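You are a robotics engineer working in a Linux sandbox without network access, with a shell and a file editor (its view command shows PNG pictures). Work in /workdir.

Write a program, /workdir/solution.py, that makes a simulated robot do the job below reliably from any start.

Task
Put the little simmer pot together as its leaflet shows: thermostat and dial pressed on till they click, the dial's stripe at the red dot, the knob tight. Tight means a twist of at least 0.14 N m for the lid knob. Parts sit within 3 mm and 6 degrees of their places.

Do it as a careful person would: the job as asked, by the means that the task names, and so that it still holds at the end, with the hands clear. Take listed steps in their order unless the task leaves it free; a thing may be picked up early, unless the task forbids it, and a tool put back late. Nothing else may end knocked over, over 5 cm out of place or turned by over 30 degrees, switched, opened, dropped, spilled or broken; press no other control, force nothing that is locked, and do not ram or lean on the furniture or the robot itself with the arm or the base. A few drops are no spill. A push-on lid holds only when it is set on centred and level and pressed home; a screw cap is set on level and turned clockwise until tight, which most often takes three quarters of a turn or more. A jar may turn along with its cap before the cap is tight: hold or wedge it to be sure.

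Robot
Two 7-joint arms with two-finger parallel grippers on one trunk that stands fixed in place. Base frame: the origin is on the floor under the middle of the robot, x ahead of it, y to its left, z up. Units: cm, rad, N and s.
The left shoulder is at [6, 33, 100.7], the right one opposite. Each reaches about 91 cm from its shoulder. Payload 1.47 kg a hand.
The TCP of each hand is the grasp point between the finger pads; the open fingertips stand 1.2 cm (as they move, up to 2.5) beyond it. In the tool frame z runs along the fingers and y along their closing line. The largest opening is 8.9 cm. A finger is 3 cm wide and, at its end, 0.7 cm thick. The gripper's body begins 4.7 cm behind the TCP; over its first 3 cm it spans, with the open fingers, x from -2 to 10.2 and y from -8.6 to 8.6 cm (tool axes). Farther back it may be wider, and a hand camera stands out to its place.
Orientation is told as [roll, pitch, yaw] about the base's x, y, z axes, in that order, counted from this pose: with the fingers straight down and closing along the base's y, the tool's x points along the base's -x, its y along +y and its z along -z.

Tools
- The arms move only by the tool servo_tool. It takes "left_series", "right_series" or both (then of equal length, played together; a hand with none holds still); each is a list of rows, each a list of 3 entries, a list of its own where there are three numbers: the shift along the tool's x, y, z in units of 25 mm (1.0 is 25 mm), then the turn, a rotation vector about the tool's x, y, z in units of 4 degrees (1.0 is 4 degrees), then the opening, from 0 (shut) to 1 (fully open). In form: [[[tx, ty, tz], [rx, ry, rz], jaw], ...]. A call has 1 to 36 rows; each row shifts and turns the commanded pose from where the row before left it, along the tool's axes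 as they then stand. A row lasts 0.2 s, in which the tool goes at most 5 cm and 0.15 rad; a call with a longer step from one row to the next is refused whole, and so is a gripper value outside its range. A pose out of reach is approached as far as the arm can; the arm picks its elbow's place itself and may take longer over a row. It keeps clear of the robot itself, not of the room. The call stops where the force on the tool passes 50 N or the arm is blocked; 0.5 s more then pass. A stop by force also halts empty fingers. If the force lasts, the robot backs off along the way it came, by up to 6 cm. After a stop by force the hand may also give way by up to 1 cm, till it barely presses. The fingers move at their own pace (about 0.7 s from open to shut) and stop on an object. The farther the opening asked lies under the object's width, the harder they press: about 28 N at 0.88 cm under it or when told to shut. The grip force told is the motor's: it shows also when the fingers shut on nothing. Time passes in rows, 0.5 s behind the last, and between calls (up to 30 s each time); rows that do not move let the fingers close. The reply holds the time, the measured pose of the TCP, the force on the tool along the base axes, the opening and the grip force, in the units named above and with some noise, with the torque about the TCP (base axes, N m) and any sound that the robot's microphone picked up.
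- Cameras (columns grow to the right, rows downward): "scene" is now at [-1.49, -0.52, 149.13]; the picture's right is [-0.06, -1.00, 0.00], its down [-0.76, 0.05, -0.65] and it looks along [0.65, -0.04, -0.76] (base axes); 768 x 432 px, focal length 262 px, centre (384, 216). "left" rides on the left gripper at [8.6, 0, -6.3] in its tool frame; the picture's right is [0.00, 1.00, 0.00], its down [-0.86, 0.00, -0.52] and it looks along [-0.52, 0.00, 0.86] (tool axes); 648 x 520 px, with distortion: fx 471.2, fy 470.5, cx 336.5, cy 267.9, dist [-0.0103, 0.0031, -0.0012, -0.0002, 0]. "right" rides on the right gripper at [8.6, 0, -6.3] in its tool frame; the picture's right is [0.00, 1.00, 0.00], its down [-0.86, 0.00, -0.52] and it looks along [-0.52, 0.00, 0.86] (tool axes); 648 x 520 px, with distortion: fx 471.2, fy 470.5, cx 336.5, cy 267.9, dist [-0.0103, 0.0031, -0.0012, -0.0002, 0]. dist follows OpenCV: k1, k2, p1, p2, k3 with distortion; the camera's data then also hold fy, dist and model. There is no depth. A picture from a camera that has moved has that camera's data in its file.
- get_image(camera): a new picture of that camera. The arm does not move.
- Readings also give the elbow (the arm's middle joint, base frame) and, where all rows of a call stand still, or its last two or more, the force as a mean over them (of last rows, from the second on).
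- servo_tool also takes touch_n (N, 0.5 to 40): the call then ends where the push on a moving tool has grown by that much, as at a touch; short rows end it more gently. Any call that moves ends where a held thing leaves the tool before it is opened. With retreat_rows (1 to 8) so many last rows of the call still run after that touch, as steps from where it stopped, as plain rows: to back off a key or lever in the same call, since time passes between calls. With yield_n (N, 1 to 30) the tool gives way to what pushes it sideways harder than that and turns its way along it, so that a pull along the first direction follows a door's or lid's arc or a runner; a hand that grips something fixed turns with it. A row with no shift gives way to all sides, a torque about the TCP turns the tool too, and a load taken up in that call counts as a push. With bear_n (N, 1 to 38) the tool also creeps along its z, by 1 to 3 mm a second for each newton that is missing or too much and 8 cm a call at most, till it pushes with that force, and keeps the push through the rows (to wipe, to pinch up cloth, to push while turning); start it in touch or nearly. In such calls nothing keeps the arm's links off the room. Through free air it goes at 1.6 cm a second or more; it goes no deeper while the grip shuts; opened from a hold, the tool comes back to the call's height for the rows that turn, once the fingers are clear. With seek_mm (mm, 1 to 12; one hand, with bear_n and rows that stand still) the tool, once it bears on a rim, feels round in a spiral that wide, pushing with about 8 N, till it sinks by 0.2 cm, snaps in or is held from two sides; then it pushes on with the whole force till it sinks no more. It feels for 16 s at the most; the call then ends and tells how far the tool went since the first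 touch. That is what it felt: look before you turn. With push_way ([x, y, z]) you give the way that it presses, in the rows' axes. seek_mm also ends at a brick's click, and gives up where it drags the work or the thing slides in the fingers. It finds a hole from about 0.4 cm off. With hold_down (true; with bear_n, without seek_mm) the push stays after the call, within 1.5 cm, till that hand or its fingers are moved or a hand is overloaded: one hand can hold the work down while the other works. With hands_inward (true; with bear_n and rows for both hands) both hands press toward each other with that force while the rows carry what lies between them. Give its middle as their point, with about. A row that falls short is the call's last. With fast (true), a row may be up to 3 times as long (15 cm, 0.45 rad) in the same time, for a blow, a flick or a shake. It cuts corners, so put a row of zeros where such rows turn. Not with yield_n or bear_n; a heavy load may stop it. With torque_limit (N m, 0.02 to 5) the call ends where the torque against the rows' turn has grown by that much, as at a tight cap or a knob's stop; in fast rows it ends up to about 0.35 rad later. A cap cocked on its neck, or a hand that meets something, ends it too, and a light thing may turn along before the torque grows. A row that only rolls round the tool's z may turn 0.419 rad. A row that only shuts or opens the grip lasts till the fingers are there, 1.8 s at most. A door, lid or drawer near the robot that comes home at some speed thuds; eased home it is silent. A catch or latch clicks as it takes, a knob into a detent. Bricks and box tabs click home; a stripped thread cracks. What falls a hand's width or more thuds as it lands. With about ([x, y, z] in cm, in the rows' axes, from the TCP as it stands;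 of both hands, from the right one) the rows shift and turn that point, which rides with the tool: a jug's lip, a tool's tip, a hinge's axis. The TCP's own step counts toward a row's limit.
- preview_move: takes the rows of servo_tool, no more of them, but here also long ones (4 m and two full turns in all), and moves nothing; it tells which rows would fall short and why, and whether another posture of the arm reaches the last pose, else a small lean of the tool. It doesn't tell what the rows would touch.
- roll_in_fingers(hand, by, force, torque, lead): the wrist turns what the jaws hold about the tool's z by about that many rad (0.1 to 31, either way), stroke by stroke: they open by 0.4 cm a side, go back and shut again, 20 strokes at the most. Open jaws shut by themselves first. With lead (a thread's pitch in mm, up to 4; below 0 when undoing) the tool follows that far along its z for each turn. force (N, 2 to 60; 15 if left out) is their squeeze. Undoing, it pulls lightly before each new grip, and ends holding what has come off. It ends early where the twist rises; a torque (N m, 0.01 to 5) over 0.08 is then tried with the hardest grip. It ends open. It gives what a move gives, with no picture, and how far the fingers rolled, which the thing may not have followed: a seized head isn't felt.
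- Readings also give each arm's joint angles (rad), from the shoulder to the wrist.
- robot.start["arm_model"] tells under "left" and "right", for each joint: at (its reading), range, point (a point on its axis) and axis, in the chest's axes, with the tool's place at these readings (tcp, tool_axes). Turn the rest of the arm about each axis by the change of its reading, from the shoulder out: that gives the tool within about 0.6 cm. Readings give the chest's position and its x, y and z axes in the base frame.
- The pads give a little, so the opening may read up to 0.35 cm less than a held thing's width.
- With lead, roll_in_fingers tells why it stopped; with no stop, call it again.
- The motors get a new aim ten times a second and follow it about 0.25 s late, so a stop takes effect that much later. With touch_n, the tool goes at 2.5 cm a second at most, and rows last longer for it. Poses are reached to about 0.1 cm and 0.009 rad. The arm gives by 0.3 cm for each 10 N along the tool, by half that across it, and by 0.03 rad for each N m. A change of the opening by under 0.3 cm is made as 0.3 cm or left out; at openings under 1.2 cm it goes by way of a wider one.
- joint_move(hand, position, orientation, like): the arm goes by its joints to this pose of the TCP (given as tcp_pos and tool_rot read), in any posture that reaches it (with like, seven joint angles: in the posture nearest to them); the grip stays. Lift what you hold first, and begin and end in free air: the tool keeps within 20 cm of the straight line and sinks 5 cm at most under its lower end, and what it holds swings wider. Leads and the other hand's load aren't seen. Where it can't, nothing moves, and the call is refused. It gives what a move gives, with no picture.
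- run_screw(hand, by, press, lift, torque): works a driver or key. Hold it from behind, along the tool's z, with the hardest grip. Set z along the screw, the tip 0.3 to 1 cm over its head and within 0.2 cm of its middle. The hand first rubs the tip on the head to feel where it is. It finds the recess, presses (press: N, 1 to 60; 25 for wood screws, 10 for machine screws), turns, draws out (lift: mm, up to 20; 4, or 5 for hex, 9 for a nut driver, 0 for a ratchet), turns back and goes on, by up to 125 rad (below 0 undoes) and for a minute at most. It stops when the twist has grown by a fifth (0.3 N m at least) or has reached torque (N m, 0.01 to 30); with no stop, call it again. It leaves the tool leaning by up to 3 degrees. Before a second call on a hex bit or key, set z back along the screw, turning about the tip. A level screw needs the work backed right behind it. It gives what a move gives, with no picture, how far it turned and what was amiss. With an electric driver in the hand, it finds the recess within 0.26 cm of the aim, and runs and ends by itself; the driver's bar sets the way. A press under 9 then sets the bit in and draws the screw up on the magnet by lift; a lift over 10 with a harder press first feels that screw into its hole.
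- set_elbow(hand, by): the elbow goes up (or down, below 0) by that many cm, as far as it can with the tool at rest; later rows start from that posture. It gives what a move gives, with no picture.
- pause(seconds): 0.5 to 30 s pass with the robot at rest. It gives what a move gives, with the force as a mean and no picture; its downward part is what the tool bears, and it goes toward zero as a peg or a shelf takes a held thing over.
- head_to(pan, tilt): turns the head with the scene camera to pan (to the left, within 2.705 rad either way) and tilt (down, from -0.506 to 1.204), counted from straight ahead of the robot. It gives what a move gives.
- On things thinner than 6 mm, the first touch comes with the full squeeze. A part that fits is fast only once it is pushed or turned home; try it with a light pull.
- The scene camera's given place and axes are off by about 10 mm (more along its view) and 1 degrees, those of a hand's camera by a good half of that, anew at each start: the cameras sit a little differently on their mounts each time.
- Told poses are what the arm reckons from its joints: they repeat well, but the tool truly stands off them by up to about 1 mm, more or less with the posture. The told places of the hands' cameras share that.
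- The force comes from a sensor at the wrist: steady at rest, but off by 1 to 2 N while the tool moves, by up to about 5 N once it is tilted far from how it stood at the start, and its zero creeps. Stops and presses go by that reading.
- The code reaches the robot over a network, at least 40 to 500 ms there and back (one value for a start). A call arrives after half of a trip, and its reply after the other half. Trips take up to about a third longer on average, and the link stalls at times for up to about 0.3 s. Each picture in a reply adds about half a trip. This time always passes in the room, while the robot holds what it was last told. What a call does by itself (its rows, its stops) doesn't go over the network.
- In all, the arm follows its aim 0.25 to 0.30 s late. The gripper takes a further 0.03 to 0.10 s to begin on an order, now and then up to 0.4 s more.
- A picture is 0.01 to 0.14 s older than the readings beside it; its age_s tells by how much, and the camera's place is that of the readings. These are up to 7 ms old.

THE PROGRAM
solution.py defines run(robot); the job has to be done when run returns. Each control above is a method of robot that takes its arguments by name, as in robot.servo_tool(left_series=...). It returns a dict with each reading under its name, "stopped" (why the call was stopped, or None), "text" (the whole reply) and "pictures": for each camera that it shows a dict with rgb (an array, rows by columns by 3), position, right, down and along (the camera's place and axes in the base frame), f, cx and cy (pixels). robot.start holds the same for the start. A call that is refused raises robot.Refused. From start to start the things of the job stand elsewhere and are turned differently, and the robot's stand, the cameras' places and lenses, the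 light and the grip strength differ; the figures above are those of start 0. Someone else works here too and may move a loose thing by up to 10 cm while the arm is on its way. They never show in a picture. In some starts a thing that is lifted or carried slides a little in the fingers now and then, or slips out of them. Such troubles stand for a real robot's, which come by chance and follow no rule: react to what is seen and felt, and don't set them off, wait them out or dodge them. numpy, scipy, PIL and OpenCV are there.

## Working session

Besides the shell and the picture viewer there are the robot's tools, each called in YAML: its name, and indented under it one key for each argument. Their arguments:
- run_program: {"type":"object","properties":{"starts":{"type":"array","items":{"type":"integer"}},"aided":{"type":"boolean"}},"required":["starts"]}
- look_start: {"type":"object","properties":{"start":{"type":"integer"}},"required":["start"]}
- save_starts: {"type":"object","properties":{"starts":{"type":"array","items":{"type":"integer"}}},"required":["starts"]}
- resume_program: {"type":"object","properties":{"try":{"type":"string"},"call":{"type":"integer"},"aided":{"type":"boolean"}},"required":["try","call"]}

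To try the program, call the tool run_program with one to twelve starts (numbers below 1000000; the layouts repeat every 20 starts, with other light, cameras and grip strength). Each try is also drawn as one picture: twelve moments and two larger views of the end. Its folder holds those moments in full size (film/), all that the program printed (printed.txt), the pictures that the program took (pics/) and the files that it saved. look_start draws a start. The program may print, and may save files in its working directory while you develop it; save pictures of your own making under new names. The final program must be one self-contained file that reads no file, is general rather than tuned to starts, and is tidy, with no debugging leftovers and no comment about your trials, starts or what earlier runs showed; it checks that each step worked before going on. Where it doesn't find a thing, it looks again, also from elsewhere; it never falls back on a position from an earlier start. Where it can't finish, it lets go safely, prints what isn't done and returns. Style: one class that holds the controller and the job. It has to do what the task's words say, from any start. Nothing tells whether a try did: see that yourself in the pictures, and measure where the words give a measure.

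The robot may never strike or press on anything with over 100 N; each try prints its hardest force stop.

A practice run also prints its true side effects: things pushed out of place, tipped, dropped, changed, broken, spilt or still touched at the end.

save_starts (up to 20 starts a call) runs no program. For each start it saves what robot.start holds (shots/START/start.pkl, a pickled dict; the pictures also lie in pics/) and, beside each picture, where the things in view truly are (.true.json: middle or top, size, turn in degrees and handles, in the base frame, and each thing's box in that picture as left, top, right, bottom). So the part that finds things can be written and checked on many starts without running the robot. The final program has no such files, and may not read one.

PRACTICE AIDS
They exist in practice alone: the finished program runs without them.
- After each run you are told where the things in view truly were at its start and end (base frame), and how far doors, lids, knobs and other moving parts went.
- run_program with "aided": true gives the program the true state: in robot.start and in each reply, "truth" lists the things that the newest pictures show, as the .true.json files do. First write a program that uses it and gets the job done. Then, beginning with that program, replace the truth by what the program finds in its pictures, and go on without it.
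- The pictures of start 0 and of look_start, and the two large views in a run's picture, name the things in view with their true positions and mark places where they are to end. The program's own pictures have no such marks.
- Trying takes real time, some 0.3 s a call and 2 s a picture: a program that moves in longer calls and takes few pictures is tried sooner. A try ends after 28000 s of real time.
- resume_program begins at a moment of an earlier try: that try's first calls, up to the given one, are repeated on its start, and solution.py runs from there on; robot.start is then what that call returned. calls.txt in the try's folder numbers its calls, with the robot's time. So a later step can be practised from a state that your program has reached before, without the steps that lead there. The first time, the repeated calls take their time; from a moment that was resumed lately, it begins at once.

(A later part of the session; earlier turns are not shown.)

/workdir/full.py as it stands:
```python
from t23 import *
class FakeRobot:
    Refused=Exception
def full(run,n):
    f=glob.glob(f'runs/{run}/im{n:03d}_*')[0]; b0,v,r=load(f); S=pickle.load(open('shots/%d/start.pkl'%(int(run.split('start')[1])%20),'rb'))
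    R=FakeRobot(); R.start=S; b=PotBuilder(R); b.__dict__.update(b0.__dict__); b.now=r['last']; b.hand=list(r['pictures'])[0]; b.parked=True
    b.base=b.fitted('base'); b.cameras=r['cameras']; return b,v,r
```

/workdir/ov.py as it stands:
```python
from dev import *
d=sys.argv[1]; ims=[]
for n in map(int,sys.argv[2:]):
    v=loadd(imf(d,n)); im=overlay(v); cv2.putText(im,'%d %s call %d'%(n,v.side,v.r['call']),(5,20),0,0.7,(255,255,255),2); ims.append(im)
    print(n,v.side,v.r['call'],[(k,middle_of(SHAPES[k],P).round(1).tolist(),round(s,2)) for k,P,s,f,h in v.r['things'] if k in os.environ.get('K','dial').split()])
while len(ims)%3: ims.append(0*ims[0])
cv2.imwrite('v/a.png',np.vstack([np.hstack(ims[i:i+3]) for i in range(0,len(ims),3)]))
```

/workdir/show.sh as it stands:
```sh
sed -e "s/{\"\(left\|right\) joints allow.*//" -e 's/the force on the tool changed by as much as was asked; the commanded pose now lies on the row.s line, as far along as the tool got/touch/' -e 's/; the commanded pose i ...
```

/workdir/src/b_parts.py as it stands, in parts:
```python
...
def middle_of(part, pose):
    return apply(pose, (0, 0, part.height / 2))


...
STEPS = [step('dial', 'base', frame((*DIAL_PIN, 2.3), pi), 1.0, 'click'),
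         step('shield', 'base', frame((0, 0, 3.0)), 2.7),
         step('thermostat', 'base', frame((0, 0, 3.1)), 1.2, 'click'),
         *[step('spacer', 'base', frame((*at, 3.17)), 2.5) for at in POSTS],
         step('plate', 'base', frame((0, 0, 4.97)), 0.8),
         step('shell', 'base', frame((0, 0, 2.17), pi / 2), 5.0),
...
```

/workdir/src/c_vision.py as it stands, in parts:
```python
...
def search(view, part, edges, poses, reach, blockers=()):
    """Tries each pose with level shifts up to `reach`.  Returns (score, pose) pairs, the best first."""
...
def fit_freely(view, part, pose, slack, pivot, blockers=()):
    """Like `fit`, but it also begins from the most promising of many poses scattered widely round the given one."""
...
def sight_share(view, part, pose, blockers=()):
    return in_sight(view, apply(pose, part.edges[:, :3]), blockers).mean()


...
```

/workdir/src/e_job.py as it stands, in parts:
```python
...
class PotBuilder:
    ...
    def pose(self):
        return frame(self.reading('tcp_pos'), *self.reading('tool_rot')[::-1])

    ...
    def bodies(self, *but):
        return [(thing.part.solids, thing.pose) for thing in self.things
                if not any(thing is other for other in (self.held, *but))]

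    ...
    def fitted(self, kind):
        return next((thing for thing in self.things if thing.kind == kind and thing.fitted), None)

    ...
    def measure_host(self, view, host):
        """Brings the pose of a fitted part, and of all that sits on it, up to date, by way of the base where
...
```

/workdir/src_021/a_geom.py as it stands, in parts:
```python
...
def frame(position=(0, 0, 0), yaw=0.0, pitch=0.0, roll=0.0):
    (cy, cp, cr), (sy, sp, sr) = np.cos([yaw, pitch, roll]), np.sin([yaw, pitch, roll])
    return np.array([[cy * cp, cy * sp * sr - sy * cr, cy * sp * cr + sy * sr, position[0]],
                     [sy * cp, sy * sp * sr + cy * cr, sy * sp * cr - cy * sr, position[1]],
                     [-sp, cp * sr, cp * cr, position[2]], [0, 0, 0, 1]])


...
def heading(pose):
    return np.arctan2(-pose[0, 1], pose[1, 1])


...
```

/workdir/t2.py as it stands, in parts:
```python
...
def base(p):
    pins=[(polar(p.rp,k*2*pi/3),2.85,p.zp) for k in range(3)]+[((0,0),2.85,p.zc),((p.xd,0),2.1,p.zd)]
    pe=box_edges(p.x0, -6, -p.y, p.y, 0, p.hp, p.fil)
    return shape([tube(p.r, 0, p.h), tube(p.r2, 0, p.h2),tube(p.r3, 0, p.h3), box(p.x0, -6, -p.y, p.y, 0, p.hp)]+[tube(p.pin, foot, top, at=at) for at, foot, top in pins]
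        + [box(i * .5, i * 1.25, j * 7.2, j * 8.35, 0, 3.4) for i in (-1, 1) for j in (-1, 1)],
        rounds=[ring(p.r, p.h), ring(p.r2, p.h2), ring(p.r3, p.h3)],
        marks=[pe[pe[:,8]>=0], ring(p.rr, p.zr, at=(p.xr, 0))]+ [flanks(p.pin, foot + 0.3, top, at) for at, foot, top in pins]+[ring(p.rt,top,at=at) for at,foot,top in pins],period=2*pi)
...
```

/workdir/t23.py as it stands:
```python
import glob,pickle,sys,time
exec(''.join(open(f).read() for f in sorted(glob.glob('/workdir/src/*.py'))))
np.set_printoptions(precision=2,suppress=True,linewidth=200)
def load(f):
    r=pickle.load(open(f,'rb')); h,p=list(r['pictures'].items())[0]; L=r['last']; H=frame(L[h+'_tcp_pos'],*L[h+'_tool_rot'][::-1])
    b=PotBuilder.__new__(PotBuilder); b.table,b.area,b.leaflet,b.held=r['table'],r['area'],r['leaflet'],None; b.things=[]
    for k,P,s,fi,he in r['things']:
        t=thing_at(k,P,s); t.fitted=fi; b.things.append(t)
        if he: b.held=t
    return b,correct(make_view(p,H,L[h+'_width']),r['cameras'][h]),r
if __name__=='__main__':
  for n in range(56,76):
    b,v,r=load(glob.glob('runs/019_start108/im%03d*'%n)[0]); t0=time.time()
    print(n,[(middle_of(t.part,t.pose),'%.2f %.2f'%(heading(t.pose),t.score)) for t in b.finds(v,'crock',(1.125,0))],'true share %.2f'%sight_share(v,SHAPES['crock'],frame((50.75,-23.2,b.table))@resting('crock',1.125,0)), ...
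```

run_program:
  starts: [113,116,120,121,122,123,124,125,126,127]

```text
start 113: the program ran to its end; ended at 1000 s after 535 calls; force stops 0; side effects: none; picture: runs/023_start113/film.png
truly, at the start (base frame, cm): simmer pot base middle [66.6, 1.0, 76.8], turned -85.0 degrees; gold heat shield middle [74.9, 39.9, 74.7], turned -155.0 degrees; ceramic spacer middle [51.1, 2.5, 74.9], turned -54.0 degrees; ceramic spacer middle [44.7, -9.3, 74.9], turned -174.0 degrees; ceramic spacer middle [49.2, -2.7, 74.9], turned -69.0 degrees; grey heating plate middle [52.2, 39.9, 75.0], turned 69.0 degrees; white pot shell middle [69.0, 21.2, 79.1], turned -2.0 degrees; black side handle middle [49.3, -19.9, 75.0], turned 73.0 degrees; black side handle middle [48.2, -34.7, 75.0], turned 102.0 degrees; little crock middle [65.1, -20.0, 78.0], turned -111.0 degrees; little glass lid middle [71.0, -39.6, 76.4], turned 112.0 degrees; blue thermostat middle [49.2, 18.5, 75.3], turned -71.0 degrees; lid knob middle [49.0, -25.5, 75.3], turned -85.0 degrees; orange dial middle [54.2, -40.9, 74.9], turned 122.0 degrees
truly, at the end (base frame, cm): simmer pot base middle [66.6, 1.0, 76.8], turned -85.0 degrees; white pot shell middle [69.4, 1.4, 81.3], turned -86.0 degrees; black side handle middle [68.7, 10.4, 84.9], turned 94.0 degrees; black side handle middle [70.1, -7.6, 84.9], turned -86.0 degrees; little crock middle [69.5, 1.2, 83.7], turned -91.0 degrees; little glass lid middle [69.5, 1.2, 89.4], turned -168.0 degrees; lid knob middle [69.5, 1.2, 92.1], turned -98.0 degrees; orange dial middle [59.7, 0.5, 77.1], turned -89.0 degrees

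start 116: the program ran to its end; ended at 1118 s after 559 calls; force stops 0; side effects: none; picture: runs/023_start116/film.png
truly, at the start (base frame, cm): simmer pot base middle [42.9, 0.5, 76.8], turned -88.0 degrees; gold heat shield middle [63.4, 34.6, 74.7], turned -93.0 degrees; ceramic spacer middle [26.1, 7.4, 74.9], turned -177.0 degrees; ceramic spacer middle [56.2, -3.1, 74.9], turned 103.0 degrees; ceramic spacer middle [26.7, 24.2, 74.9], turned 105.0 degrees; grey heating plate middle [36.8, 42.8, 75.0], turned -9.0 degrees; white pot shell middle [48.5, 19.5, 79.1], turned 0.0 degrees; black side handle middle [33.3, -27.0, 75.0], turned -81.0 degrees; black side handle middle [32.8, -16.1, 75.0], turned 141.0 degrees; little crock middle [47.1, -19.2, 78.0], turned 2.0 degrees; little glass lid middle [64.2, -33.8, 76.4], turned -14.0 degrees; blue thermostat middle [36.7, 32.2, 75.0], turned 74.0 degrees; lid knob middle [24.9, -20.0, 75.3], turned -152.0 degrees; orange dial middle [41.3, -30.8, 74.9], turned 100.0 degrees; simmer pot leaflet middle [70.3, 3.9, 87.3], turned -95.0 degrees
truly, at the end (base frame, cm): simmer pot base middle [42.9, 0.5, 76.8], turned -88.0 degrees; white pot shell middle [45.7, 0.7, 81.3], turned -88.0 degrees; black side handle middle [45.3, 9.7, 84.9], turned 92.0 degrees; black side handle middle [46.1, -8.3, 84.9], turned -88.0 degrees; little crock middle [45.8, 0.6, 83.7], turned 8.0 degrees; little glass lid middle [45.7, 0.6, 89.4], turned -7.0 degrees; lid knob middle [45.7, 0.6, 92.1], turned -143.0 degrees; orange dial middle [36.0, 0.2, 77.1], turned -89.0 degrees

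start 120: the program ran to its end; ended at 1051 s after 549 calls; force stops 0; side effects: none; picture: runs/023_start120/film.png
truly, at the start (base frame, cm): simmer pot base middle [59.6, 0.2, 76.8], turned -93.0 degrees; gold heat shield middle [88.2, 38.2, 74.7], turned -159.0 degrees; ceramic spacer middle [45.1, 3.3, 74.9], turned 152.0 degrees; ceramic spacer middle [43.8, 8.4, 74.9], turned 92.0 degrees; ceramic spacer middle [46.6, 25.5, 74.9], turned -47.0 degrees; grey heating plate middle [57.1, 37.3, 75.0], turned 11.0 degrees; white pot shell middle [68.1, 19.8, 79.1], turned -11.0 degrees; black side handle middle [56.1, -17.4, 75.0], turned 48.0 degrees; black side handle middle [54.8, -29.9, 75.0], turned 34.0 degrees; little crock middle [69.0, -18.6, 78.0], turned -94.0 degrees; little glass lid middle [69.0, -39.8, 76.4], turned 32.0 degrees; blue thermostat middle [53.7, 16.9, 75.0], turned -5.0 degrees; lid knob middle [48.7, -14.2, 75.3], turned 21.0 degrees; orange dial middle [44.6, -19.5, 74.9], turned -8.0 degrees
truly, at the end (base frame, cm): simmer pot base middle [59.7, 0.2, 76.8], turned -93.0 degrees; white pot shell middle [62.5, 0.0, 81.3], turned -93.0 degrees; black side handle middle [62.0, -9.0, 84.9], turned -93.0 degrees; black side handle middle [63.0, 9.0, 84.9], turned 87.0 degrees; little crock middle [62.6, -0.1, 83.7], turned -79.0 degrees; little glass lid middle [62.5, 0.0, 89.4], turned 76.0 degrees; lid knob middle [62.5, 0.0, 92.1], turned 39.0 degrees; orange dial middle [52.8, 0.6, 77.1], turned -92.0 degrees

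start 121: the program ran to its end; ended at 1015 s after 558 calls; force stops 0; side effects: none; picture: runs/023_start121/film.png
truly, at the start (base frame, cm): simmer pot base middle [63.2, 1.0, 76.8], turned -90.0 degrees; gold heat shield middle [75.1, 37.8, 74.7], turned -134.0 degrees; ceramic spacer middle [49.2, 14.5, 74.9], turned -141.0 degrees; ceramic spacer middle [46.8, 4.4, 74.9], turned 92.0 degrees; ceramic spacer middle [53.1, 24.6, 74.9], turned 71.0 degrees; grey heating plate middle [55.0, 34.1, 75.0], turned -95.0 degrees; white pot shell middle [68.3, 18.5, 79.1], turned -1.0 degrees; black side handle middle [51.5, -21.2, 75.0], turned 100.0 degrees; black side handle middle [52.9, -41.0, 75.0], turned 72.0 degrees; little crock middle [66.8, -17.7, 78.0], turned -167.0 degrees; little glass lid middle [70.8, -38.4, 76.4], turned 117.0 degrees; blue thermostat middle [56.0, 14.1, 75.0], turned -70.0 degrees; lid knob middle [56.3, -33.8, 75.3], turned -180.0 degrees; orange dial middle [45.3, -35.8, 74.9], turned 176.0 degrees
truly, at the end (base frame, cm): simmer pot base middle [63.2, 0.9, 76.8], turned -90.0 degrees; white pot shell middle [66.1, 1.0, 81.3], turned -90.0 degrees; black side handle middle [66.0, -8.1, 84.9], turned -90.0 degrees; black side handle middle [66.2, 10.0, 84.9], turned 90.0 degrees; little crock middle [66.2, 0.7, 83.7], turned -135.0 degrees; little glass lid middle [66.2, 0.8, 89.4], turned -159.0 degrees; lid knob middle [66.2, 0.8, 92.1], turned 175.0 degrees; orange dial middle [56.4, 0.9, 77.1], turned -90.0 degrees

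start 122: the program ran to its end; ended at 974 s after 513 calls; force stops 0; side effects: none; picture: runs/023_start122/film.png
truly, at the start (base frame, cm): simmer pot base middle [52.6, 1.6, 76.8], turned -88.0 degrees; gold heat shield middle [68.4, 39.6, 74.7], turned 60.0 degrees; ceramic spacer middle [34.7, 0.5, 74.9], turned -168.0 degrees; ceramic spacer middle [40.2, 14.3, 74.9], turned -104.0 degrees; ceramic spacer middle [44.2, 13.0, 74.9], turned 97.0 degrees; grey heating plate middle [46.7, 36.6, 75.0], turned -157.0 degrees; white pot shell middle [58.5, 19.5, 79.1], turned 0.0 degrees; black side handle middle [51.2, -33.3, 75.0], turned 79.0 degrees; black side handle middle [40.1, -35.9, 75.0], turned 23.0 degrees; little crock middle [53.3, -19.4, 78.0], turned -83.0 degrees; little glass lid middle [62.9, -39.1, 76.4], turned -90.0 degrees; blue thermostat middle [38.0, 8.4, 75.0], turned -179.0 degrees; lid knob middle [38.2, -20.8, 75.3], turned -99.0 degrees; orange dial middle [38.7, -28.7, 74.9], turned 47.0 degrees; simmer pot leaflet middle [83.7, -7.5, 87.3], turned -95.0 degrees
truly, at the end (base frame, cm): simmer pot base middle [52.4, 1.8, 76.8], turned -88.0 degrees; white pot shell middle [55.3, 1.7, 81.3], turned -88.0 degrees; black side handle middle [55.0, 10.8, 84.9], turned 92.0 degrees; black side handle middle [55.6, -7.3, 84.9], turned -88.0 degrees; little crock middle [55.4, 1.6, 83.7], turned -62.0 degrees; little glass lid middle [55.3, 1.6, 89.4], turned -76.0 degrees; lid knob middle [55.3, 1.6, 92.1], turned -125.0 degrees; orange dial middle [45.6, 1.6, 77.1], turned -88.0 degrees

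start 123: the program ran to its end; ended at 1192 s after 536 calls; force stops 0; side effects: none; picture: runs/023_start123/film.png
truly, at the start (base frame, cm): simmer pot base middle [43.5, -6.1, 76.8], turned -88.0 degrees; gold heat shield middle [57.4, 32.9, 74.7], turned -58.0 degrees; ceramic spacer middle [32.6, 12.5, 74.9], turned -39.0 degrees; ceramic spacer middle [41.9, 33.5, 74.9], turned -33.0 degrees; ceramic spacer middle [28.0, -6.4, 74.9], turned -34.0 degrees; grey heating plate middle [30.9, 33.5, 75.0], turned 25.0 degrees; white pot shell middle [48.6, 11.5, 79.1], turned 0.0 degrees; black side handle middle [27.3, -35.7, 75.0], turned 78.0 degrees; black side handle middle [38.4, -20.3, 75.0], turned -14.0 degrees; little crock middle [49.9, -24.3, 78.0], turned -91.0 degrees; little glass lid middle [42.5, -43.4, 76.4], turned -113.0 degrees; blue thermostat middle [36.9, 7.4, 75.0], turned 90.0 degrees; lid knob middle [30.6, -22.7, 75.3], turned 143.0 degrees; orange dial middle [30.8, -46.6, 74.9], turned -89.0 degrees; simmer pot leaflet middle [69.9, -0.3, 87.3], turned -88.0 degrees
truly, at the end (base frame, cm): simmer pot base middle [43.5, -6.2, 76.8], turned -89.0 degrees; white pot shell middle [46.4, -6.2, 81.3], turned -89.0 degrees; black side handle middle [46.6, -15.2, 84.9], turned -89.0 degrees; black side handle middle [46.2, 2.9, 84.9], turned 91.0 degrees; little crock middle [46.5, -6.2, 83.7], turned -79.0 degrees; little glass lid middle [46.5, -6.2, 89.4], turned -117.0 degrees; lid knob middle [46.5, -6.2, 92.1], turned 153.0 degrees; orange dial middle [36.6, -6.4, 77.1], turned -87.0 degrees

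start 124: the program ran to its end; ended at 1051 s after 529 calls; force stops 0; side effects: none; picture: runs/023_start124/film.png
truly, at the start (base frame, cm): simmer pot base middle [51.6, -0.2, 76.8], turned -92.0 degrees; gold heat shield middle [74.6, 26.7, 74.7], turned 153.0 degrees; ceramic spacer middle [33.6, 3.5, 74.9], turned 78.0 degrees; ceramic spacer middle [59.7, 46.1, 74.9], turned -102.0 degrees; ceramic spacer middle [30.0, -4.2, 74.9], turned 153.0 degrees; grey heating plate middle [37.5, 39.4, 75.0], turned -132.0 degrees; white pot shell middle [52.8, 18.5, 79.1], turned -1.0 degrees; black side handle middle [32.7, -12.2, 75.0], turned 33.0 degrees; black side handle middle [35.3, -33.3, 75.0], turned -19.0 degrees; little crock middle [47.7, -19.2, 78.0], turned -91.0 degrees; little glass lid middle [52.0, -37.3, 76.4], turned -98.0 degrees; blue thermostat middle [51.3, 29.2, 75.0], turned -139.0 degrees; lid knob middle [33.7, -19.6, 75.3], turned 99.0 degrees; orange dial middle [35.1, -40.0, 74.9], turned -141.0 degrees; simmer pot leaflet middle [75.1, -9.4, 87.3], turned -92.0 degrees
truly, at the end (base frame, cm): simmer pot base middle [51.5, -0.1, 76.8], turned -92.0 degrees; white pot shell middle [54.4, -0.3, 81.3], turned -92.0 degrees; black side handle middle [54.7, 8.7, 84.9], turned 88.0 degrees; black side handle middle [54.0, -9.3, 84.9], turned -92.0 degrees; little crock middle [54.4, -0.4, 83.7], turned -78.0 degrees; little glass lid middle [54.4, -0.3, 89.4], turned -94.0 degrees; lid knob middle [54.4, -0.3, 92.1], turned 99.0 degrees; orange dial middle [44.7, 0.1, 77.1], turned -91.0 degrees

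start 125: the program ran to its end; ended at 1068 s after 533 calls; force stops 0; side effects: none; picture: runs/023_start125/film.png
truly, at the start (base frame, cm): simmer pot base middle [42.7, 1.2, 76.8], turned -90.0 degrees; gold heat shield middle [56.4, 39.8, 74.7], turned -62.0 degrees; ceramic spacer middle [27.4, 25.2, 74.9], turned 51.0 degrees; ceramic spacer middle [35.5, 12.4, 74.9], turned -107.0 degrees; ceramic spacer middle [35.4, -14.0, 74.9], turned -36.0 degrees; grey heating plate middle [33.7, 37.2, 75.0], turned -65.0 degrees; white pot shell middle [51.4, 20.2, 79.1], turned -3.0 degrees; black side handle middle [26.1, -20.6, 75.0], turned 147.0 degrees; black side handle middle [27.4, -10.1, 75.0], turned -151.0 degrees; little crock middle [49.1, -19.0, 78.0], turned -110.0 degrees; little glass lid middle [49.5, -39.0, 76.4], turned 6.0 degrees; blue thermostat middle [29.9, 16.8, 75.0], turned 135.0 degrees; lid knob middle [29.0, -31.2, 75.3], turned 136.0 degrees; orange dial middle [36.1, -28.8, 74.9], turned 172.0 degrees; simmer pot leaflet middle [73.6, -7.7, 87.3], turned -85.0 degrees
truly, at the end (base frame, cm): simmer pot base middle [42.7, 1.2, 76.8], turned -90.0 degrees; white pot shell middle [45.6, 1.1, 81.3], turned -90.0 degrees; black side handle middle [45.7, -7.9, 84.9], turned -90.0 degrees; black side handle middle [45.5, 10.2, 84.9], turned 90.0 degrees; little crock middle [45.6, 1.1, 83.7], turned -112.0 degrees; little glass lid middle [45.5, 1.2, 89.4], turned 0.0 degrees; lid knob middle [45.5, 1.2, 92.1], turned 136.0 degrees; orange dial middle [35.9, 1.2, 77.1], turned -90.0 degrees

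start 126: the program ran to its end; ended at 1076 s after 552 calls; force stops 0; side effects: none; picture: runs/023_start126/film.png
truly, at the start (base frame, cm): simmer pot base middle [60.8, -0.1, 76.8], turned -85.0 degrees; gold heat shield middle [71.5, 38.3, 74.7], turned -77.0 degrees; ceramic spacer middle [47.4, 21.3, 74.9], turned -52.0 degrees; ceramic spacer middle [52.0, 21.2, 74.9], turned -33.0 degrees; ceramic spacer middle [56.8, 15.9, 74.9], turned 90.0 degrees; grey heating plate middle [50.6, 39.1, 75.0], turned -79.0 degrees; white pot shell middle [72.3, 20.3, 79.1], turned -4.0 degrees; black side handle middle [54.3, -17.5, 75.0], turned -94.0 degrees; black side handle middle [46.1, -14.3, 75.0], turned 96.0 degrees; little crock middle [66.5, -18.7, 78.0], turned -92.0 degrees; little glass lid middle [70.3, -35.9, 76.4], turned 83.0 degrees; blue thermostat middle [52.8, 12.2, 75.0], turned -97.0 degrees; lid knob middle [46.4, -30.6, 75.3], turned 159.0 degrees; orange dial middle [53.1, -36.6, 74.9], turned 62.0 degrees
truly, at the end (base frame, cm): simmer pot base middle [60.8, 0.1, 76.8], turned -86.0 degrees; white pot shell middle [63.6, 0.3, 81.3], turned -85.0 degrees; black side handle middle [64.4, -8.7, 84.9], turned -85.0 degrees; black side handle middle [62.9, 9.3, 84.9], turned 95.0 degrees; little crock middle [63.7, 0.2, 83.7], turned -87.0 degrees; little glass lid middle [63.6, 0.2, 89.4], turned 82.0 degrees; lid knob middle [63.6, 0.2, 92.1], turned 155.0 degrees; orange dial middle [54.0, -0.4, 77.1], turned -84.0 degrees

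start 127: the program ran to its end; ended at 1105 s after 605 calls; force stops 0; side effects: none; picture: runs/023_start127/film.png
truly, at the start (base frame, cm): simmer pot base middle [48.8, 0.2, 76.8], turned -90.0 degrees; gold heat shield middle [55.1, 39.6, 74.7], turned -89.0 degrees; ceramic spacer middle [41.3, 22.9, 74.9], turned -10.0 degrees; ceramic spacer middle [38.4, 17.9, 74.9], turned 4.0 degrees; ceramic spacer middle [30.0, 15.8, 74.9], turned 14.0 degrees; grey heating plate middle [35.3, 37.0, 75.0], turned 152.0 degrees; white pot shell middle [55.1, 20.9, 79.1], turned -8.0 degrees; black side handle middle [32.0, -12.3, 75.0], turned -98.0 degrees; black side handle middle [32.6, 9.3, 75.0], turned 2.0 degrees; little crock middle [54.7, -18.6, 78.0], turned -81.0 degrees; little glass lid middle [51.2, -39.4, 76.4], turned -10.0 degrees; blue thermostat middle [38.9, 12.7, 75.0], turned 74.0 degrees; lid knob middle [38.0, -24.9, 75.3], turned -122.0 degrees; orange dial middle [40.1, -31.9, 74.9], turned 67.0 degrees; simmer pot leaflet middle [78.0, 2.6, 87.3], turned -95.0 degrees
truly, at the end (base frame, cm): simmer pot base middle [48.7, 0.2, 76.8], turned -90.0 degrees; white pot shell middle [51.6, 0.3, 81.3], turned -91.0 degrees; black side handle middle [51.4, -8.7, 84.9], turned -91.0 degrees; black side handle middle [51.7, 9.3, 84.9], turned 89.0 degrees; little crock middle [51.7, 0.2, 83.7], turned -70.0 degrees; little glass lid middle [51.6, 0.2, 89.4], turned -6.0 degrees; lid knob middle [51.6, 0.2, 92.1], turned -115.0 degrees; orange dial middle [41.9, 0.3, 77.1], turned -90.0 degrees
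```

```bash
cd /workdir; for s in 023_start113 023_start116 023_start12{0,1,2,3,4,5,6,7}; do echo "== $s"; sh show.sh runs/$s 170 | grep -v -E "^[0-9]+ (plan|im [0-9]+ (hold|host)|lowered|screw (start|end|before|bear)|screwplan|area|base|rub)|inspect (shi|the|spa|pla|she|han|cro|lid|kno).* OK|^ *$|END|HEARD snap" | cut -c1-150; done; for s in 021_start112 021_start118; do sh show.sh runs/$s 170 | grep -E "dial|snap" | head -8; done
```

```text
== 023_start113
57 im 17 inspect dial OK .69 [.06 .01 .07] [.28 .59 -1.07] 
the thermostat is not in the fingers as it should be
511 servo_tool STOP stopped in row 16 right hand: the torque grew by the amount asked; the commanded pose is now the measured on [68.96 1.06 95.18 36.
519 screw tighten [.25 .3 ] F [.4 -2.6 .1] []
533 lid offset [.08 -.12]
== 023_start116
87 im 23 inspect dial OK .73 [-.03 -.03 .03] [.2 .15 -.45] 
518 servo_tool STOP stopped in row 17 right hand: the torque grew by the amount asked; the commanded pose is now the measured on [45.9 .65 94.7 .19 .1
526 screw tighten [.2 .22] F [1.1 -.8 -.3] []
541 lid offset [.17 -.04]
557 lid offset [.05 -.02]
== 023_start120
58 im 17 inspect dial OK .76 [-.01 -.01 .03] [.14 .09 .63] 
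511 servo_tool STOP stopped in row 20 right hand: the torque grew by the amount asked; the commanded pose is now the measured on [62.63 . 94.66 .5 .1 
519 screw tighten [.23 .23] F [1.6 -.4 . ] []
531 lid offset [.2 -.04]
547 lid offset [. -.05]
== 023_start121
55 im 17 inspect dial OK .73 [-.05 .02 .19] [.23 -.05 -.56] 
531 servo_tool STOP stopped in row 14 left hand: the torque grew by the amount asked [66.02 .97 95.01 -11.25 3.48 144.54] F [1. .4 .7] w 3.16 HEARD No
543 screw tighten [.17 .18 .17 .18 .24 .21] F [1.2 .6 .3] []
556 lid offset [.04 -.07]
== 023_start122
58 im 17 inspect dial OK .73 [-.05 .03 .02] [.23 -.37 -.36] 
489 servo_tool STOP stopped in row 17 right hand: the torque grew by the amount asked; the commanded pose is now the measured on [55.23 1.63 94.6 -.12
498 screw tighten [.19 .21 .24] F [-.6 -.5 -.1] []
511 lid offset [.08 -.14]
== 023_start123
56 im 17 inspect dial OK .73 [-.01 .01 .05] [.04 .19 .67] 
the handle is not in the fingers as it should be
515 servo_tool STOP stopped in row 17 left hand: the torque grew by the amount asked [46.44 -6.24 94.53 -.22 -.36 -168.22] F [-.1 .3 -.4] w 3.16 HEARD
521 screw tighten [.23 .23] F [1.4 -.1 -.3] []
534 lid offset [.12 -.07]
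== 023_start124
55 im 17 inspect dial OK .73 [.09 -.06 .17] [.15 -.12 .06] 
104 servo_tool STOP stopped in row 7 left hand: the held thing left the tool [50.9 29.55 90.51 -7.79 -16.09 -50.17] F [.9 . -.1] w .0 HEARD thud
stopped in row 7 left hand: the held thing left the tool
345 im 62 inspect crock BAD .76 [.03 -.2 -.26] [.14 -.31 . ] 
492 servo_tool STOP stopped in row 17 left hand: the torque grew by the amount asked [54.37 -.44 94.76 .09 .43 -161.17] F [1.2 .8 .4] w 3.16 HEARD Non
501 screw tighten [.2 .22 .23] F [.8 -.5 .3] []
512 lid offset [.05 -.22]
526 lid offset [-.06 -.07]
== 023_start125
63 im 17 inspect dial OK .76 [-.06 .02 .05] [.16 -.05 -.42] 
111 joint_move STOP stopped left hand: the held thing left the tool [41.4 24.3 90.99 -.02 .26 -172.8 ] F [.1 .1 .3] w .0 HEARD thud
stopped left hand: the held thing left the tool
492 servo_tool STOP stopped in row 17 right hand: the torque grew by the amount asked; the commanded pose is now the measured on [45.76 1.13 94.59 .02
500 screw tighten [.2 .21] F [.2 -.8 -.3] []
515 lid offset [.21 -.04]
531 lid offset [.03 .05]
== 023_start126
61 im 17 inspect dial OK .71 [.07 -.01 .07] [.19 -.29 .79] 
512 servo_tool STOP stopped in row 17 right hand: the torque grew by the amount asked; the commanded pose is now the measured on [63.65 .13 94.97 12.0
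520 screw tighten [.21 .25] F [.2 -.4 -.1] []
534 lid offset [.21 -.08]
550 lid offset [.02 -. ]
== 023_start127
57 im 17 inspect dial OK .73 [.07 -.03 .08] [. -.67 -.26] 
the lid is not seen in the fingers
the lid does not go down to its place
567 servo_tool STOP stopped in row 18 right hand: the torque grew by the amount asked; the commanded pose is now the measured on [51.77 .41 94.74 .25 
574 screw tighten [.23 .24] F [1.3 . -.6] []
587 lid offset [.25 .09]
603 lid offset [.07 .01]
28 plan dial right cost 2.8 at [38.85 -31.83] s0.68 yaw -2.54>-3.08 tilt .00>0.00 4.0s
31 plan dial right cost 2.2 at [38.74 -31.85] s0.69 yaw -2.56>-3.08 tilt .00>0.00 3.1s
39 im 15 hold dial .43 w 2.81 [-.01 .02 . . . .17] 
44 im 16 hold dial .53 w 2.77 [.25 -.02 -.35 .04 -. 9.93] 
48 lowered dial touch rel base [-9.67 -. 3.04 -.27 .34 179.72] F [-.2 -.5 -.1] w 2.77
51 lowered dial touch rel base [-9.6 .03 2.16 -.31 -.38 179.72] F [-.5 -.3 .1] w 2.77
56 im 17 inspect dial OK .77 [-.05 .02 .04] [.22 .31 1.44] 
65 servo_tool [49.89 .32 80.42 .36 .63 -179.91] F [-5. -4.1 20.5] w .0 HEARD snap
29 plan dial right cost 5.0 at [23.77 -28.86] s0.61 yaw 3.03>-2.80 tilt .30>0.30 5.0s
32 plan dial right cost 4.3 at [23.93 -28.83] s0.68 yaw 3.04>-2.80 tilt .30>0.30 2.3s
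40 im 15 hold dial .53 w 2.76 [-.04 .08 .01 -.29 -. -.96] 
47 im 16 hold dial .41 w 2.76 [-.01 -.03 -.02 -.06 . -.18] 
51 lowered dial touch rel base [-9.7 -.06 3.02 .45 .04 179.86] F [. -1.4 -.4] w 2.76
53 lowered dial touch rel base [-9.67 .08 2.4 .62 -.17 -179.66] F [.1 -2. 1.8] w 2.76
58 im 17 inspect dial OK .73 [-.02 -.02 .08] [.01 -.06 1.83] 
66 servo_tool [40.99 .53 80.4 .09 .6 -164.78] F [-3.9 -3.7 18. ] w .0 HEARD snap
```

```bash
cd /workdir && cat > /tmp/t6.py <<'E'
from full import *
import re
for run,truth in (('023_start113',-4),('021_start112',4),('021_start118',3),('023_start123',2),('023_start126',2),('023_start121',0),('023_start116',-1),('023_start120',1),('023_start124',1)):
    n0=int(re.search(r'im (\d+) inspect dial',open(f'runs/{run}/printed.txt',errors='ignore').read())[1]); out=[]
    for n in range(n0,n0+22):
        b,v,r=load(glob.glob(f'runs/{run}/im{n:03d}_*')[0]); b.base=b.fitted('base'); b.bracing=[]; b.hold=r['hold']
        d=[t for t in b.things if t.kind=='dial'][0]; bl=b.bodies(d)+([(b.held.part.solids,v.hand@b.hold)] if b.held else [])
        if sight_share(v,d.part,d.pose,[x for x in bl if x[0] is not b.base.part.solids])<0.9 or norm(v.pose[:3,3]-d.pose[:3,3])>30: continue
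        b.measure_host(v,b.base); seat=b.base.pose@STEPS[0].seat
        p,s=fit_freely(v,d.part,seat,(0.2,0.2,0.08,0.0,0.0,0.2),frame(middle_of(d.part,seat)),bl)
        out.append('%d:%.1f'%(n,np.degrees(heading(inv(seat)@p))))
    print(run,truth,' '.join(out))
E
./py /tmp/t6.py; sh show.sh runs/023_start127 200 | awk '$1>=395 && $1<=500 || !($1+0)' | grep -v rub
```

```text
023_start113 -4 17:-1.7 29:-5.7 30:-4.9 31:-3.5 37:-4.1 38:-4.8
021_start112 4 17:2.0 20:3.0 21:3.9 26:0.9 27:2.9 31:2.4 34:4.1 35:2.3
021_start118 3 17:2.1 20:3.9 21:0.7 28:2.0 29:-0.0 33:2.0 36:1.2 37:2.1
023_start123 2 17:0.8 20:-1.0 21:1.3 24:1.7 29:0.4 30:-0.9 33:0.3 36:1.6 37:-0.3
023_start126 2 17:0.9 20:-0.3 21:1.7 24:2.2 27:1.2 31:1.3 34:2.5 35:0.6
023_start121 0 17:-0.9 20:-1.4 21:-1.7 27:-0.1 34:1.3 35:-0.8
023_start116 -1 23:-0.8 26:0.4 27:-2.5 32:-1.2 33:-0.9 34:-1.3 37:-1.2 41:0.1
023_start120 1 17:0.8 21:0.0 29:0.3 30:0.7 31:-0.3 32:-1.2 37:1.0 38:-0.3
023_start124 1 17:0.0 20:-0.5 21:0.9 29:-0.5 30:-1.9 31:2.0 37:-1.1 38:-0.8
the lid is not seen in the fingers
398 lowered lid touch rel base [.1 .07 13.88 -.07 .21 73.79] F [-.5 .2 . ] w 2.16
409 im 69 hold lid .80 w 2.16 [.03 .04 .02 -. -. -. ] 
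409 im 69 host base .0 [. . . . . .] 
409 im 69 host crock .0 [-. . . . . -.] 
411 lowered lid touch rel base [.09 .12 13.89 .17 .02 74.08] F [-.8 .2 -.1] w 2.16
the lid does not go down to its place
424 lowered lid touch rel base [-37.06 1.46 .17 -.07 -.1 77.77] F [-.2 .4 -.3] w 2.16
433 plan lid right cost 2.7 at [51.19 -39.41] s0.90 yaw -1.80>-1.59 tilt .15>0.15 1.0s
435 plan lid right cost 2.6 at [51.11 -39.54] s0.92 yaw -1.38>-1.33 tilt .15>0.15 1.1s
443 im 73 hold lid .32 w 2.21 [.11 -.13 -.02 .04 . .25] 
448 im 74 hold lid .76 w 2.21 [-.08 .14 .16 -. -. -.01] 
448 im 74 host crock .44 [.25 .04 .15 . . . ] 
452 lowered lid touch rel base [.36 .24 13.17 .13 -.04 -120.93] F [-.1 . .4] w 2.21
457 im 75 host crock .76 [-.07 . -.09 . . . ] 
457 im 75 inspect lid OK .93 [-.09 -.02 .08] [-.06 -.03 -. ] 
457 plan knob right cost 1.4 at [37.93 -24.84] s0.65 yaw -1.33>-1.33 tilt .00>0.00 1.0s
459 plan knob right cost 1.4 at [38. -24.91] s0.64 yaw -1.35>-1.33 tilt .00>0.00 1.0s
467 im 77 hold knob .57 w 3.07 [.1 . . . . -.12] 
472 im 78 hold knob .67 w 3.07 [-.06 -.03 .04 . -. -.02] 
472 im 78 host lid .94 [-. .04 .13 . . -. ] 
476 lowered knob touch rel base [.27 .25 17.19 .22 .06 -1.34] F [-.7 -.4 .1] w 3.07
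481 im 79 host lid .92 [-. -.07 .01 . . . ] 
481 im 79 inspect knob OK .70 [.02 -.01 -.03] [.42 -.03 .15] 
481 screwplan left yaw -.00 tilt 1.10 12 tilt .00 11.5s
492 screw bear [.5 -.1 .7] > [-.7 1.7 11.8] 5
492 screw start []
497 im 80 host lid .93 [-.01 .05 -.05 . . -. ] 



END []
 
```

```bash
cd /workdir && sh show.sh runs/023_start127 200 | awk '$1>=330 && $1<=425 || !($1+0)' | cut -c1-130; K="lid crock" python3 ov.py 023_start127 63 64 65 66 67 68 69 73 74
```

```text
332 im 58 hold crock .62 w 2.0 [-.01 -.04 .19 3.47 .93 -.59] 
332 im 58 host shell .60 [.12 .06 .09 . . .17] 
336 lowered crock touch rel base [.04 .21 5.91 -.03 -.32 -.92] F [-.8 . -2. ] w 2.0
341 im 59 host shell .95 [-.05 -.06 -. . . -. ] 
341 im 59 inspect crock OK .77 [.09 .07 .09] [-.26 -.08 -. ] 
341 plan lid right cost 2.6 at [51.19 -39.37] s0.89 yaw 2.37>2.33 tilt .15>0.15 .8s
343 plan lid right cost 2.5 at [51.2 -39.31] s0.93 yaw 2.38>2.33 tilt .15>0.15 .9s
the lid is not seen in the fingers
364 plan lid right cost 2.4 at [51.21 -39.41] s0.89 yaw -2.15>-1.87 tilt .15>0.15 .8s
366 plan lid right cost 2.4 at [51.19 -39.41] s0.90 yaw -1.54>-1.60 tilt .15>0.15 .7s
374 im 66 hold lid .31 w 2.16 [.13 .04 -.02 -.05 -. -.3 ] 
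379 im 67 hold lid .79 w 2.16 [-.09 -.1 .19 . . .02] 
379 im 67 host base .0 [. . . . . .] 
379 im 67 host crock .0 [-. . . . . -.] 
383 lowered lid touch rel base [.11 .12 13.88 -.1 .07 74.12] F [-.2 .3 . ] w 2.16
384 rub .05 dz .01 [.02 .24 13.89] F [-.1 .3 .9]
385 rub .05 dz -.01 [.12 .18 13.88] F [-.4 .4 .4]
386 rub .1 dz .00 [.08 .24 13.88] F [-.1 1.3 1.6]
387 rub .1 dz .00 [.03 . 13.88] F [-.3 -.4 .3]
388 rub .16 dz .02 [.14 .31 13.9 ] F [-.6 1. 2.2]
389 rub .16 dz -.02 [-.03 .03 13.88] F [-.1 -.4 .3]
390 rub .22 dz -.01 [.13 .33 13.87] F [-.4 .9 2.1]
391 rub .22 dz .01 [.08 -.03 13.88] F [-.4 .6 -.1]
394 im 68 hold lid .80 w 2.16 [-.01 -.01 -.01 -. -. -. ] 
394 im 68 host base .0 [. . . . . .] 
394 im 68 host crock .0 [-. . . . . -.] 
398 lowered lid touch rel base [.1 .07 13.88 -.07 .21 73.79] F [-.5 .2 . ] w 2.16
399 rub .05 dz -.01 [.15 .25 13.87] F [-.6 1.2 . ]
400 rub .05 dz -.02 [-.05 .07 13.85] F [-1.4 .3 2.1]
401 rub .1 dz .00 [.14 .31 13.85] F [-.2 .6 . ]
402 rub .1 dz .01 [-.01 .02 13.86] F [-.3 -.3 .5]
403 rub .16 dz .01 [.13 .33 13.87] F [-.7 .6 .6]
404 rub .16 dz .00 [.04 -.03 13.87] F [-.9 -.4 2.5]
405 rub .22 dz .00 [.07 .38 13.87] F [-.5 1.2 1.8]
406 rub .22 dz .00 [.09 -.07 13.87] F [.7 .3 1.9]
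409 im 69 hold lid .80 w 2.16 [.03 .04 .02 -. -. -. ] 
409 im 69 host base .0 [. . . . . .] 
409 im 69 host crock .0 [-. . . . . -.] 
411 lowered lid touch rel base [.09 .12 13.89 .17 .02 74.08] F [-.8 .2 -.1] w 2.16
412 rub .05 dz -.01 [.11 .2 13.88] F [.4 1.5 2.3]
413 rub .05 dz .03 [-.06 .14 13.91] F [-1.5 .2 2.5]
414 rub .1 dz .00 [.14 .22 13.91] F [-.4 1.2 .4]
415 rub .1 dz -.04 [.04 .04 13.87] F [-.9 -.4 1.1]
416 rub .16 dz .02 [.12 .31 13.89] F [-.2 1.3 1.8]
417 rub .16 dz .01 [.01 -.07 13.9 ] F [-.5 .4 .5]
418 rub .22 dz -.01 [.12 .41 13.89] F [-.7 .4 2.3]
419 rub .22 dz -.01 [.03 -.02 13.88] F [-.3 -.4 .4]
the lid does not go down to its place
424 lowered lid touch rel base [-37.06 1.46 .17 -.07 -.1 77.77] F [-.2 .4 -.3] w 2.16



END []
 
63 right 361 [('lid', [51.2, -39.3, 76.4], np.float64(0.93)), ('crock', [53.1, -2.4, 83.6], np.float64(0.78))]
64 right 364 [('lid', [51.2, -39.4, 76.4], np.float64(0.9)), ('crock', [53.1, -2.4, 83.6], np.float64(0.78))]
65 right 366 [('lid', [51.2, -39.4, 76.4], np.float64(0.89)), ('crock', [53.1, -2.4, 83.6], np.float64(0.78))]
66 right 374 [('lid', [51.2, -39.4, 76.4], np.float64(0.9)), ('crock', [53.1, -2.4, 83.6], np.float64(0.78))]
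67 right 379 [('lid', [51.2, -39.4, 76.4], np.float64(0.9)), ('crock', [53.1, -2.4, 83.6], np.float64(0.78))]
68 right 394 [('lid', [51.2, -39.4, 76.4], np.float64(0.9)), ('crock', [53.1, -2.4, 83.6], np.float64(0.78))]
69 right 409 [('lid', [51.2, -39.4, 76.4], np.float64(0.9)), ('crock', [53.1, -2.4, 83.6], np.float64(0.78))]
73 right 443 [('lid', [51.1, -39.5, 76.4], np.float64(0.92)), ('crock', [51.5, 0.3, 83.6], np.float64(0.78))]
74 right 448 [('lid', [51.1, -39.5, 76.4], np.float64(0.92)), ('crock', [51.5, 0.3, 83.6], np.float64(0.78))]
```

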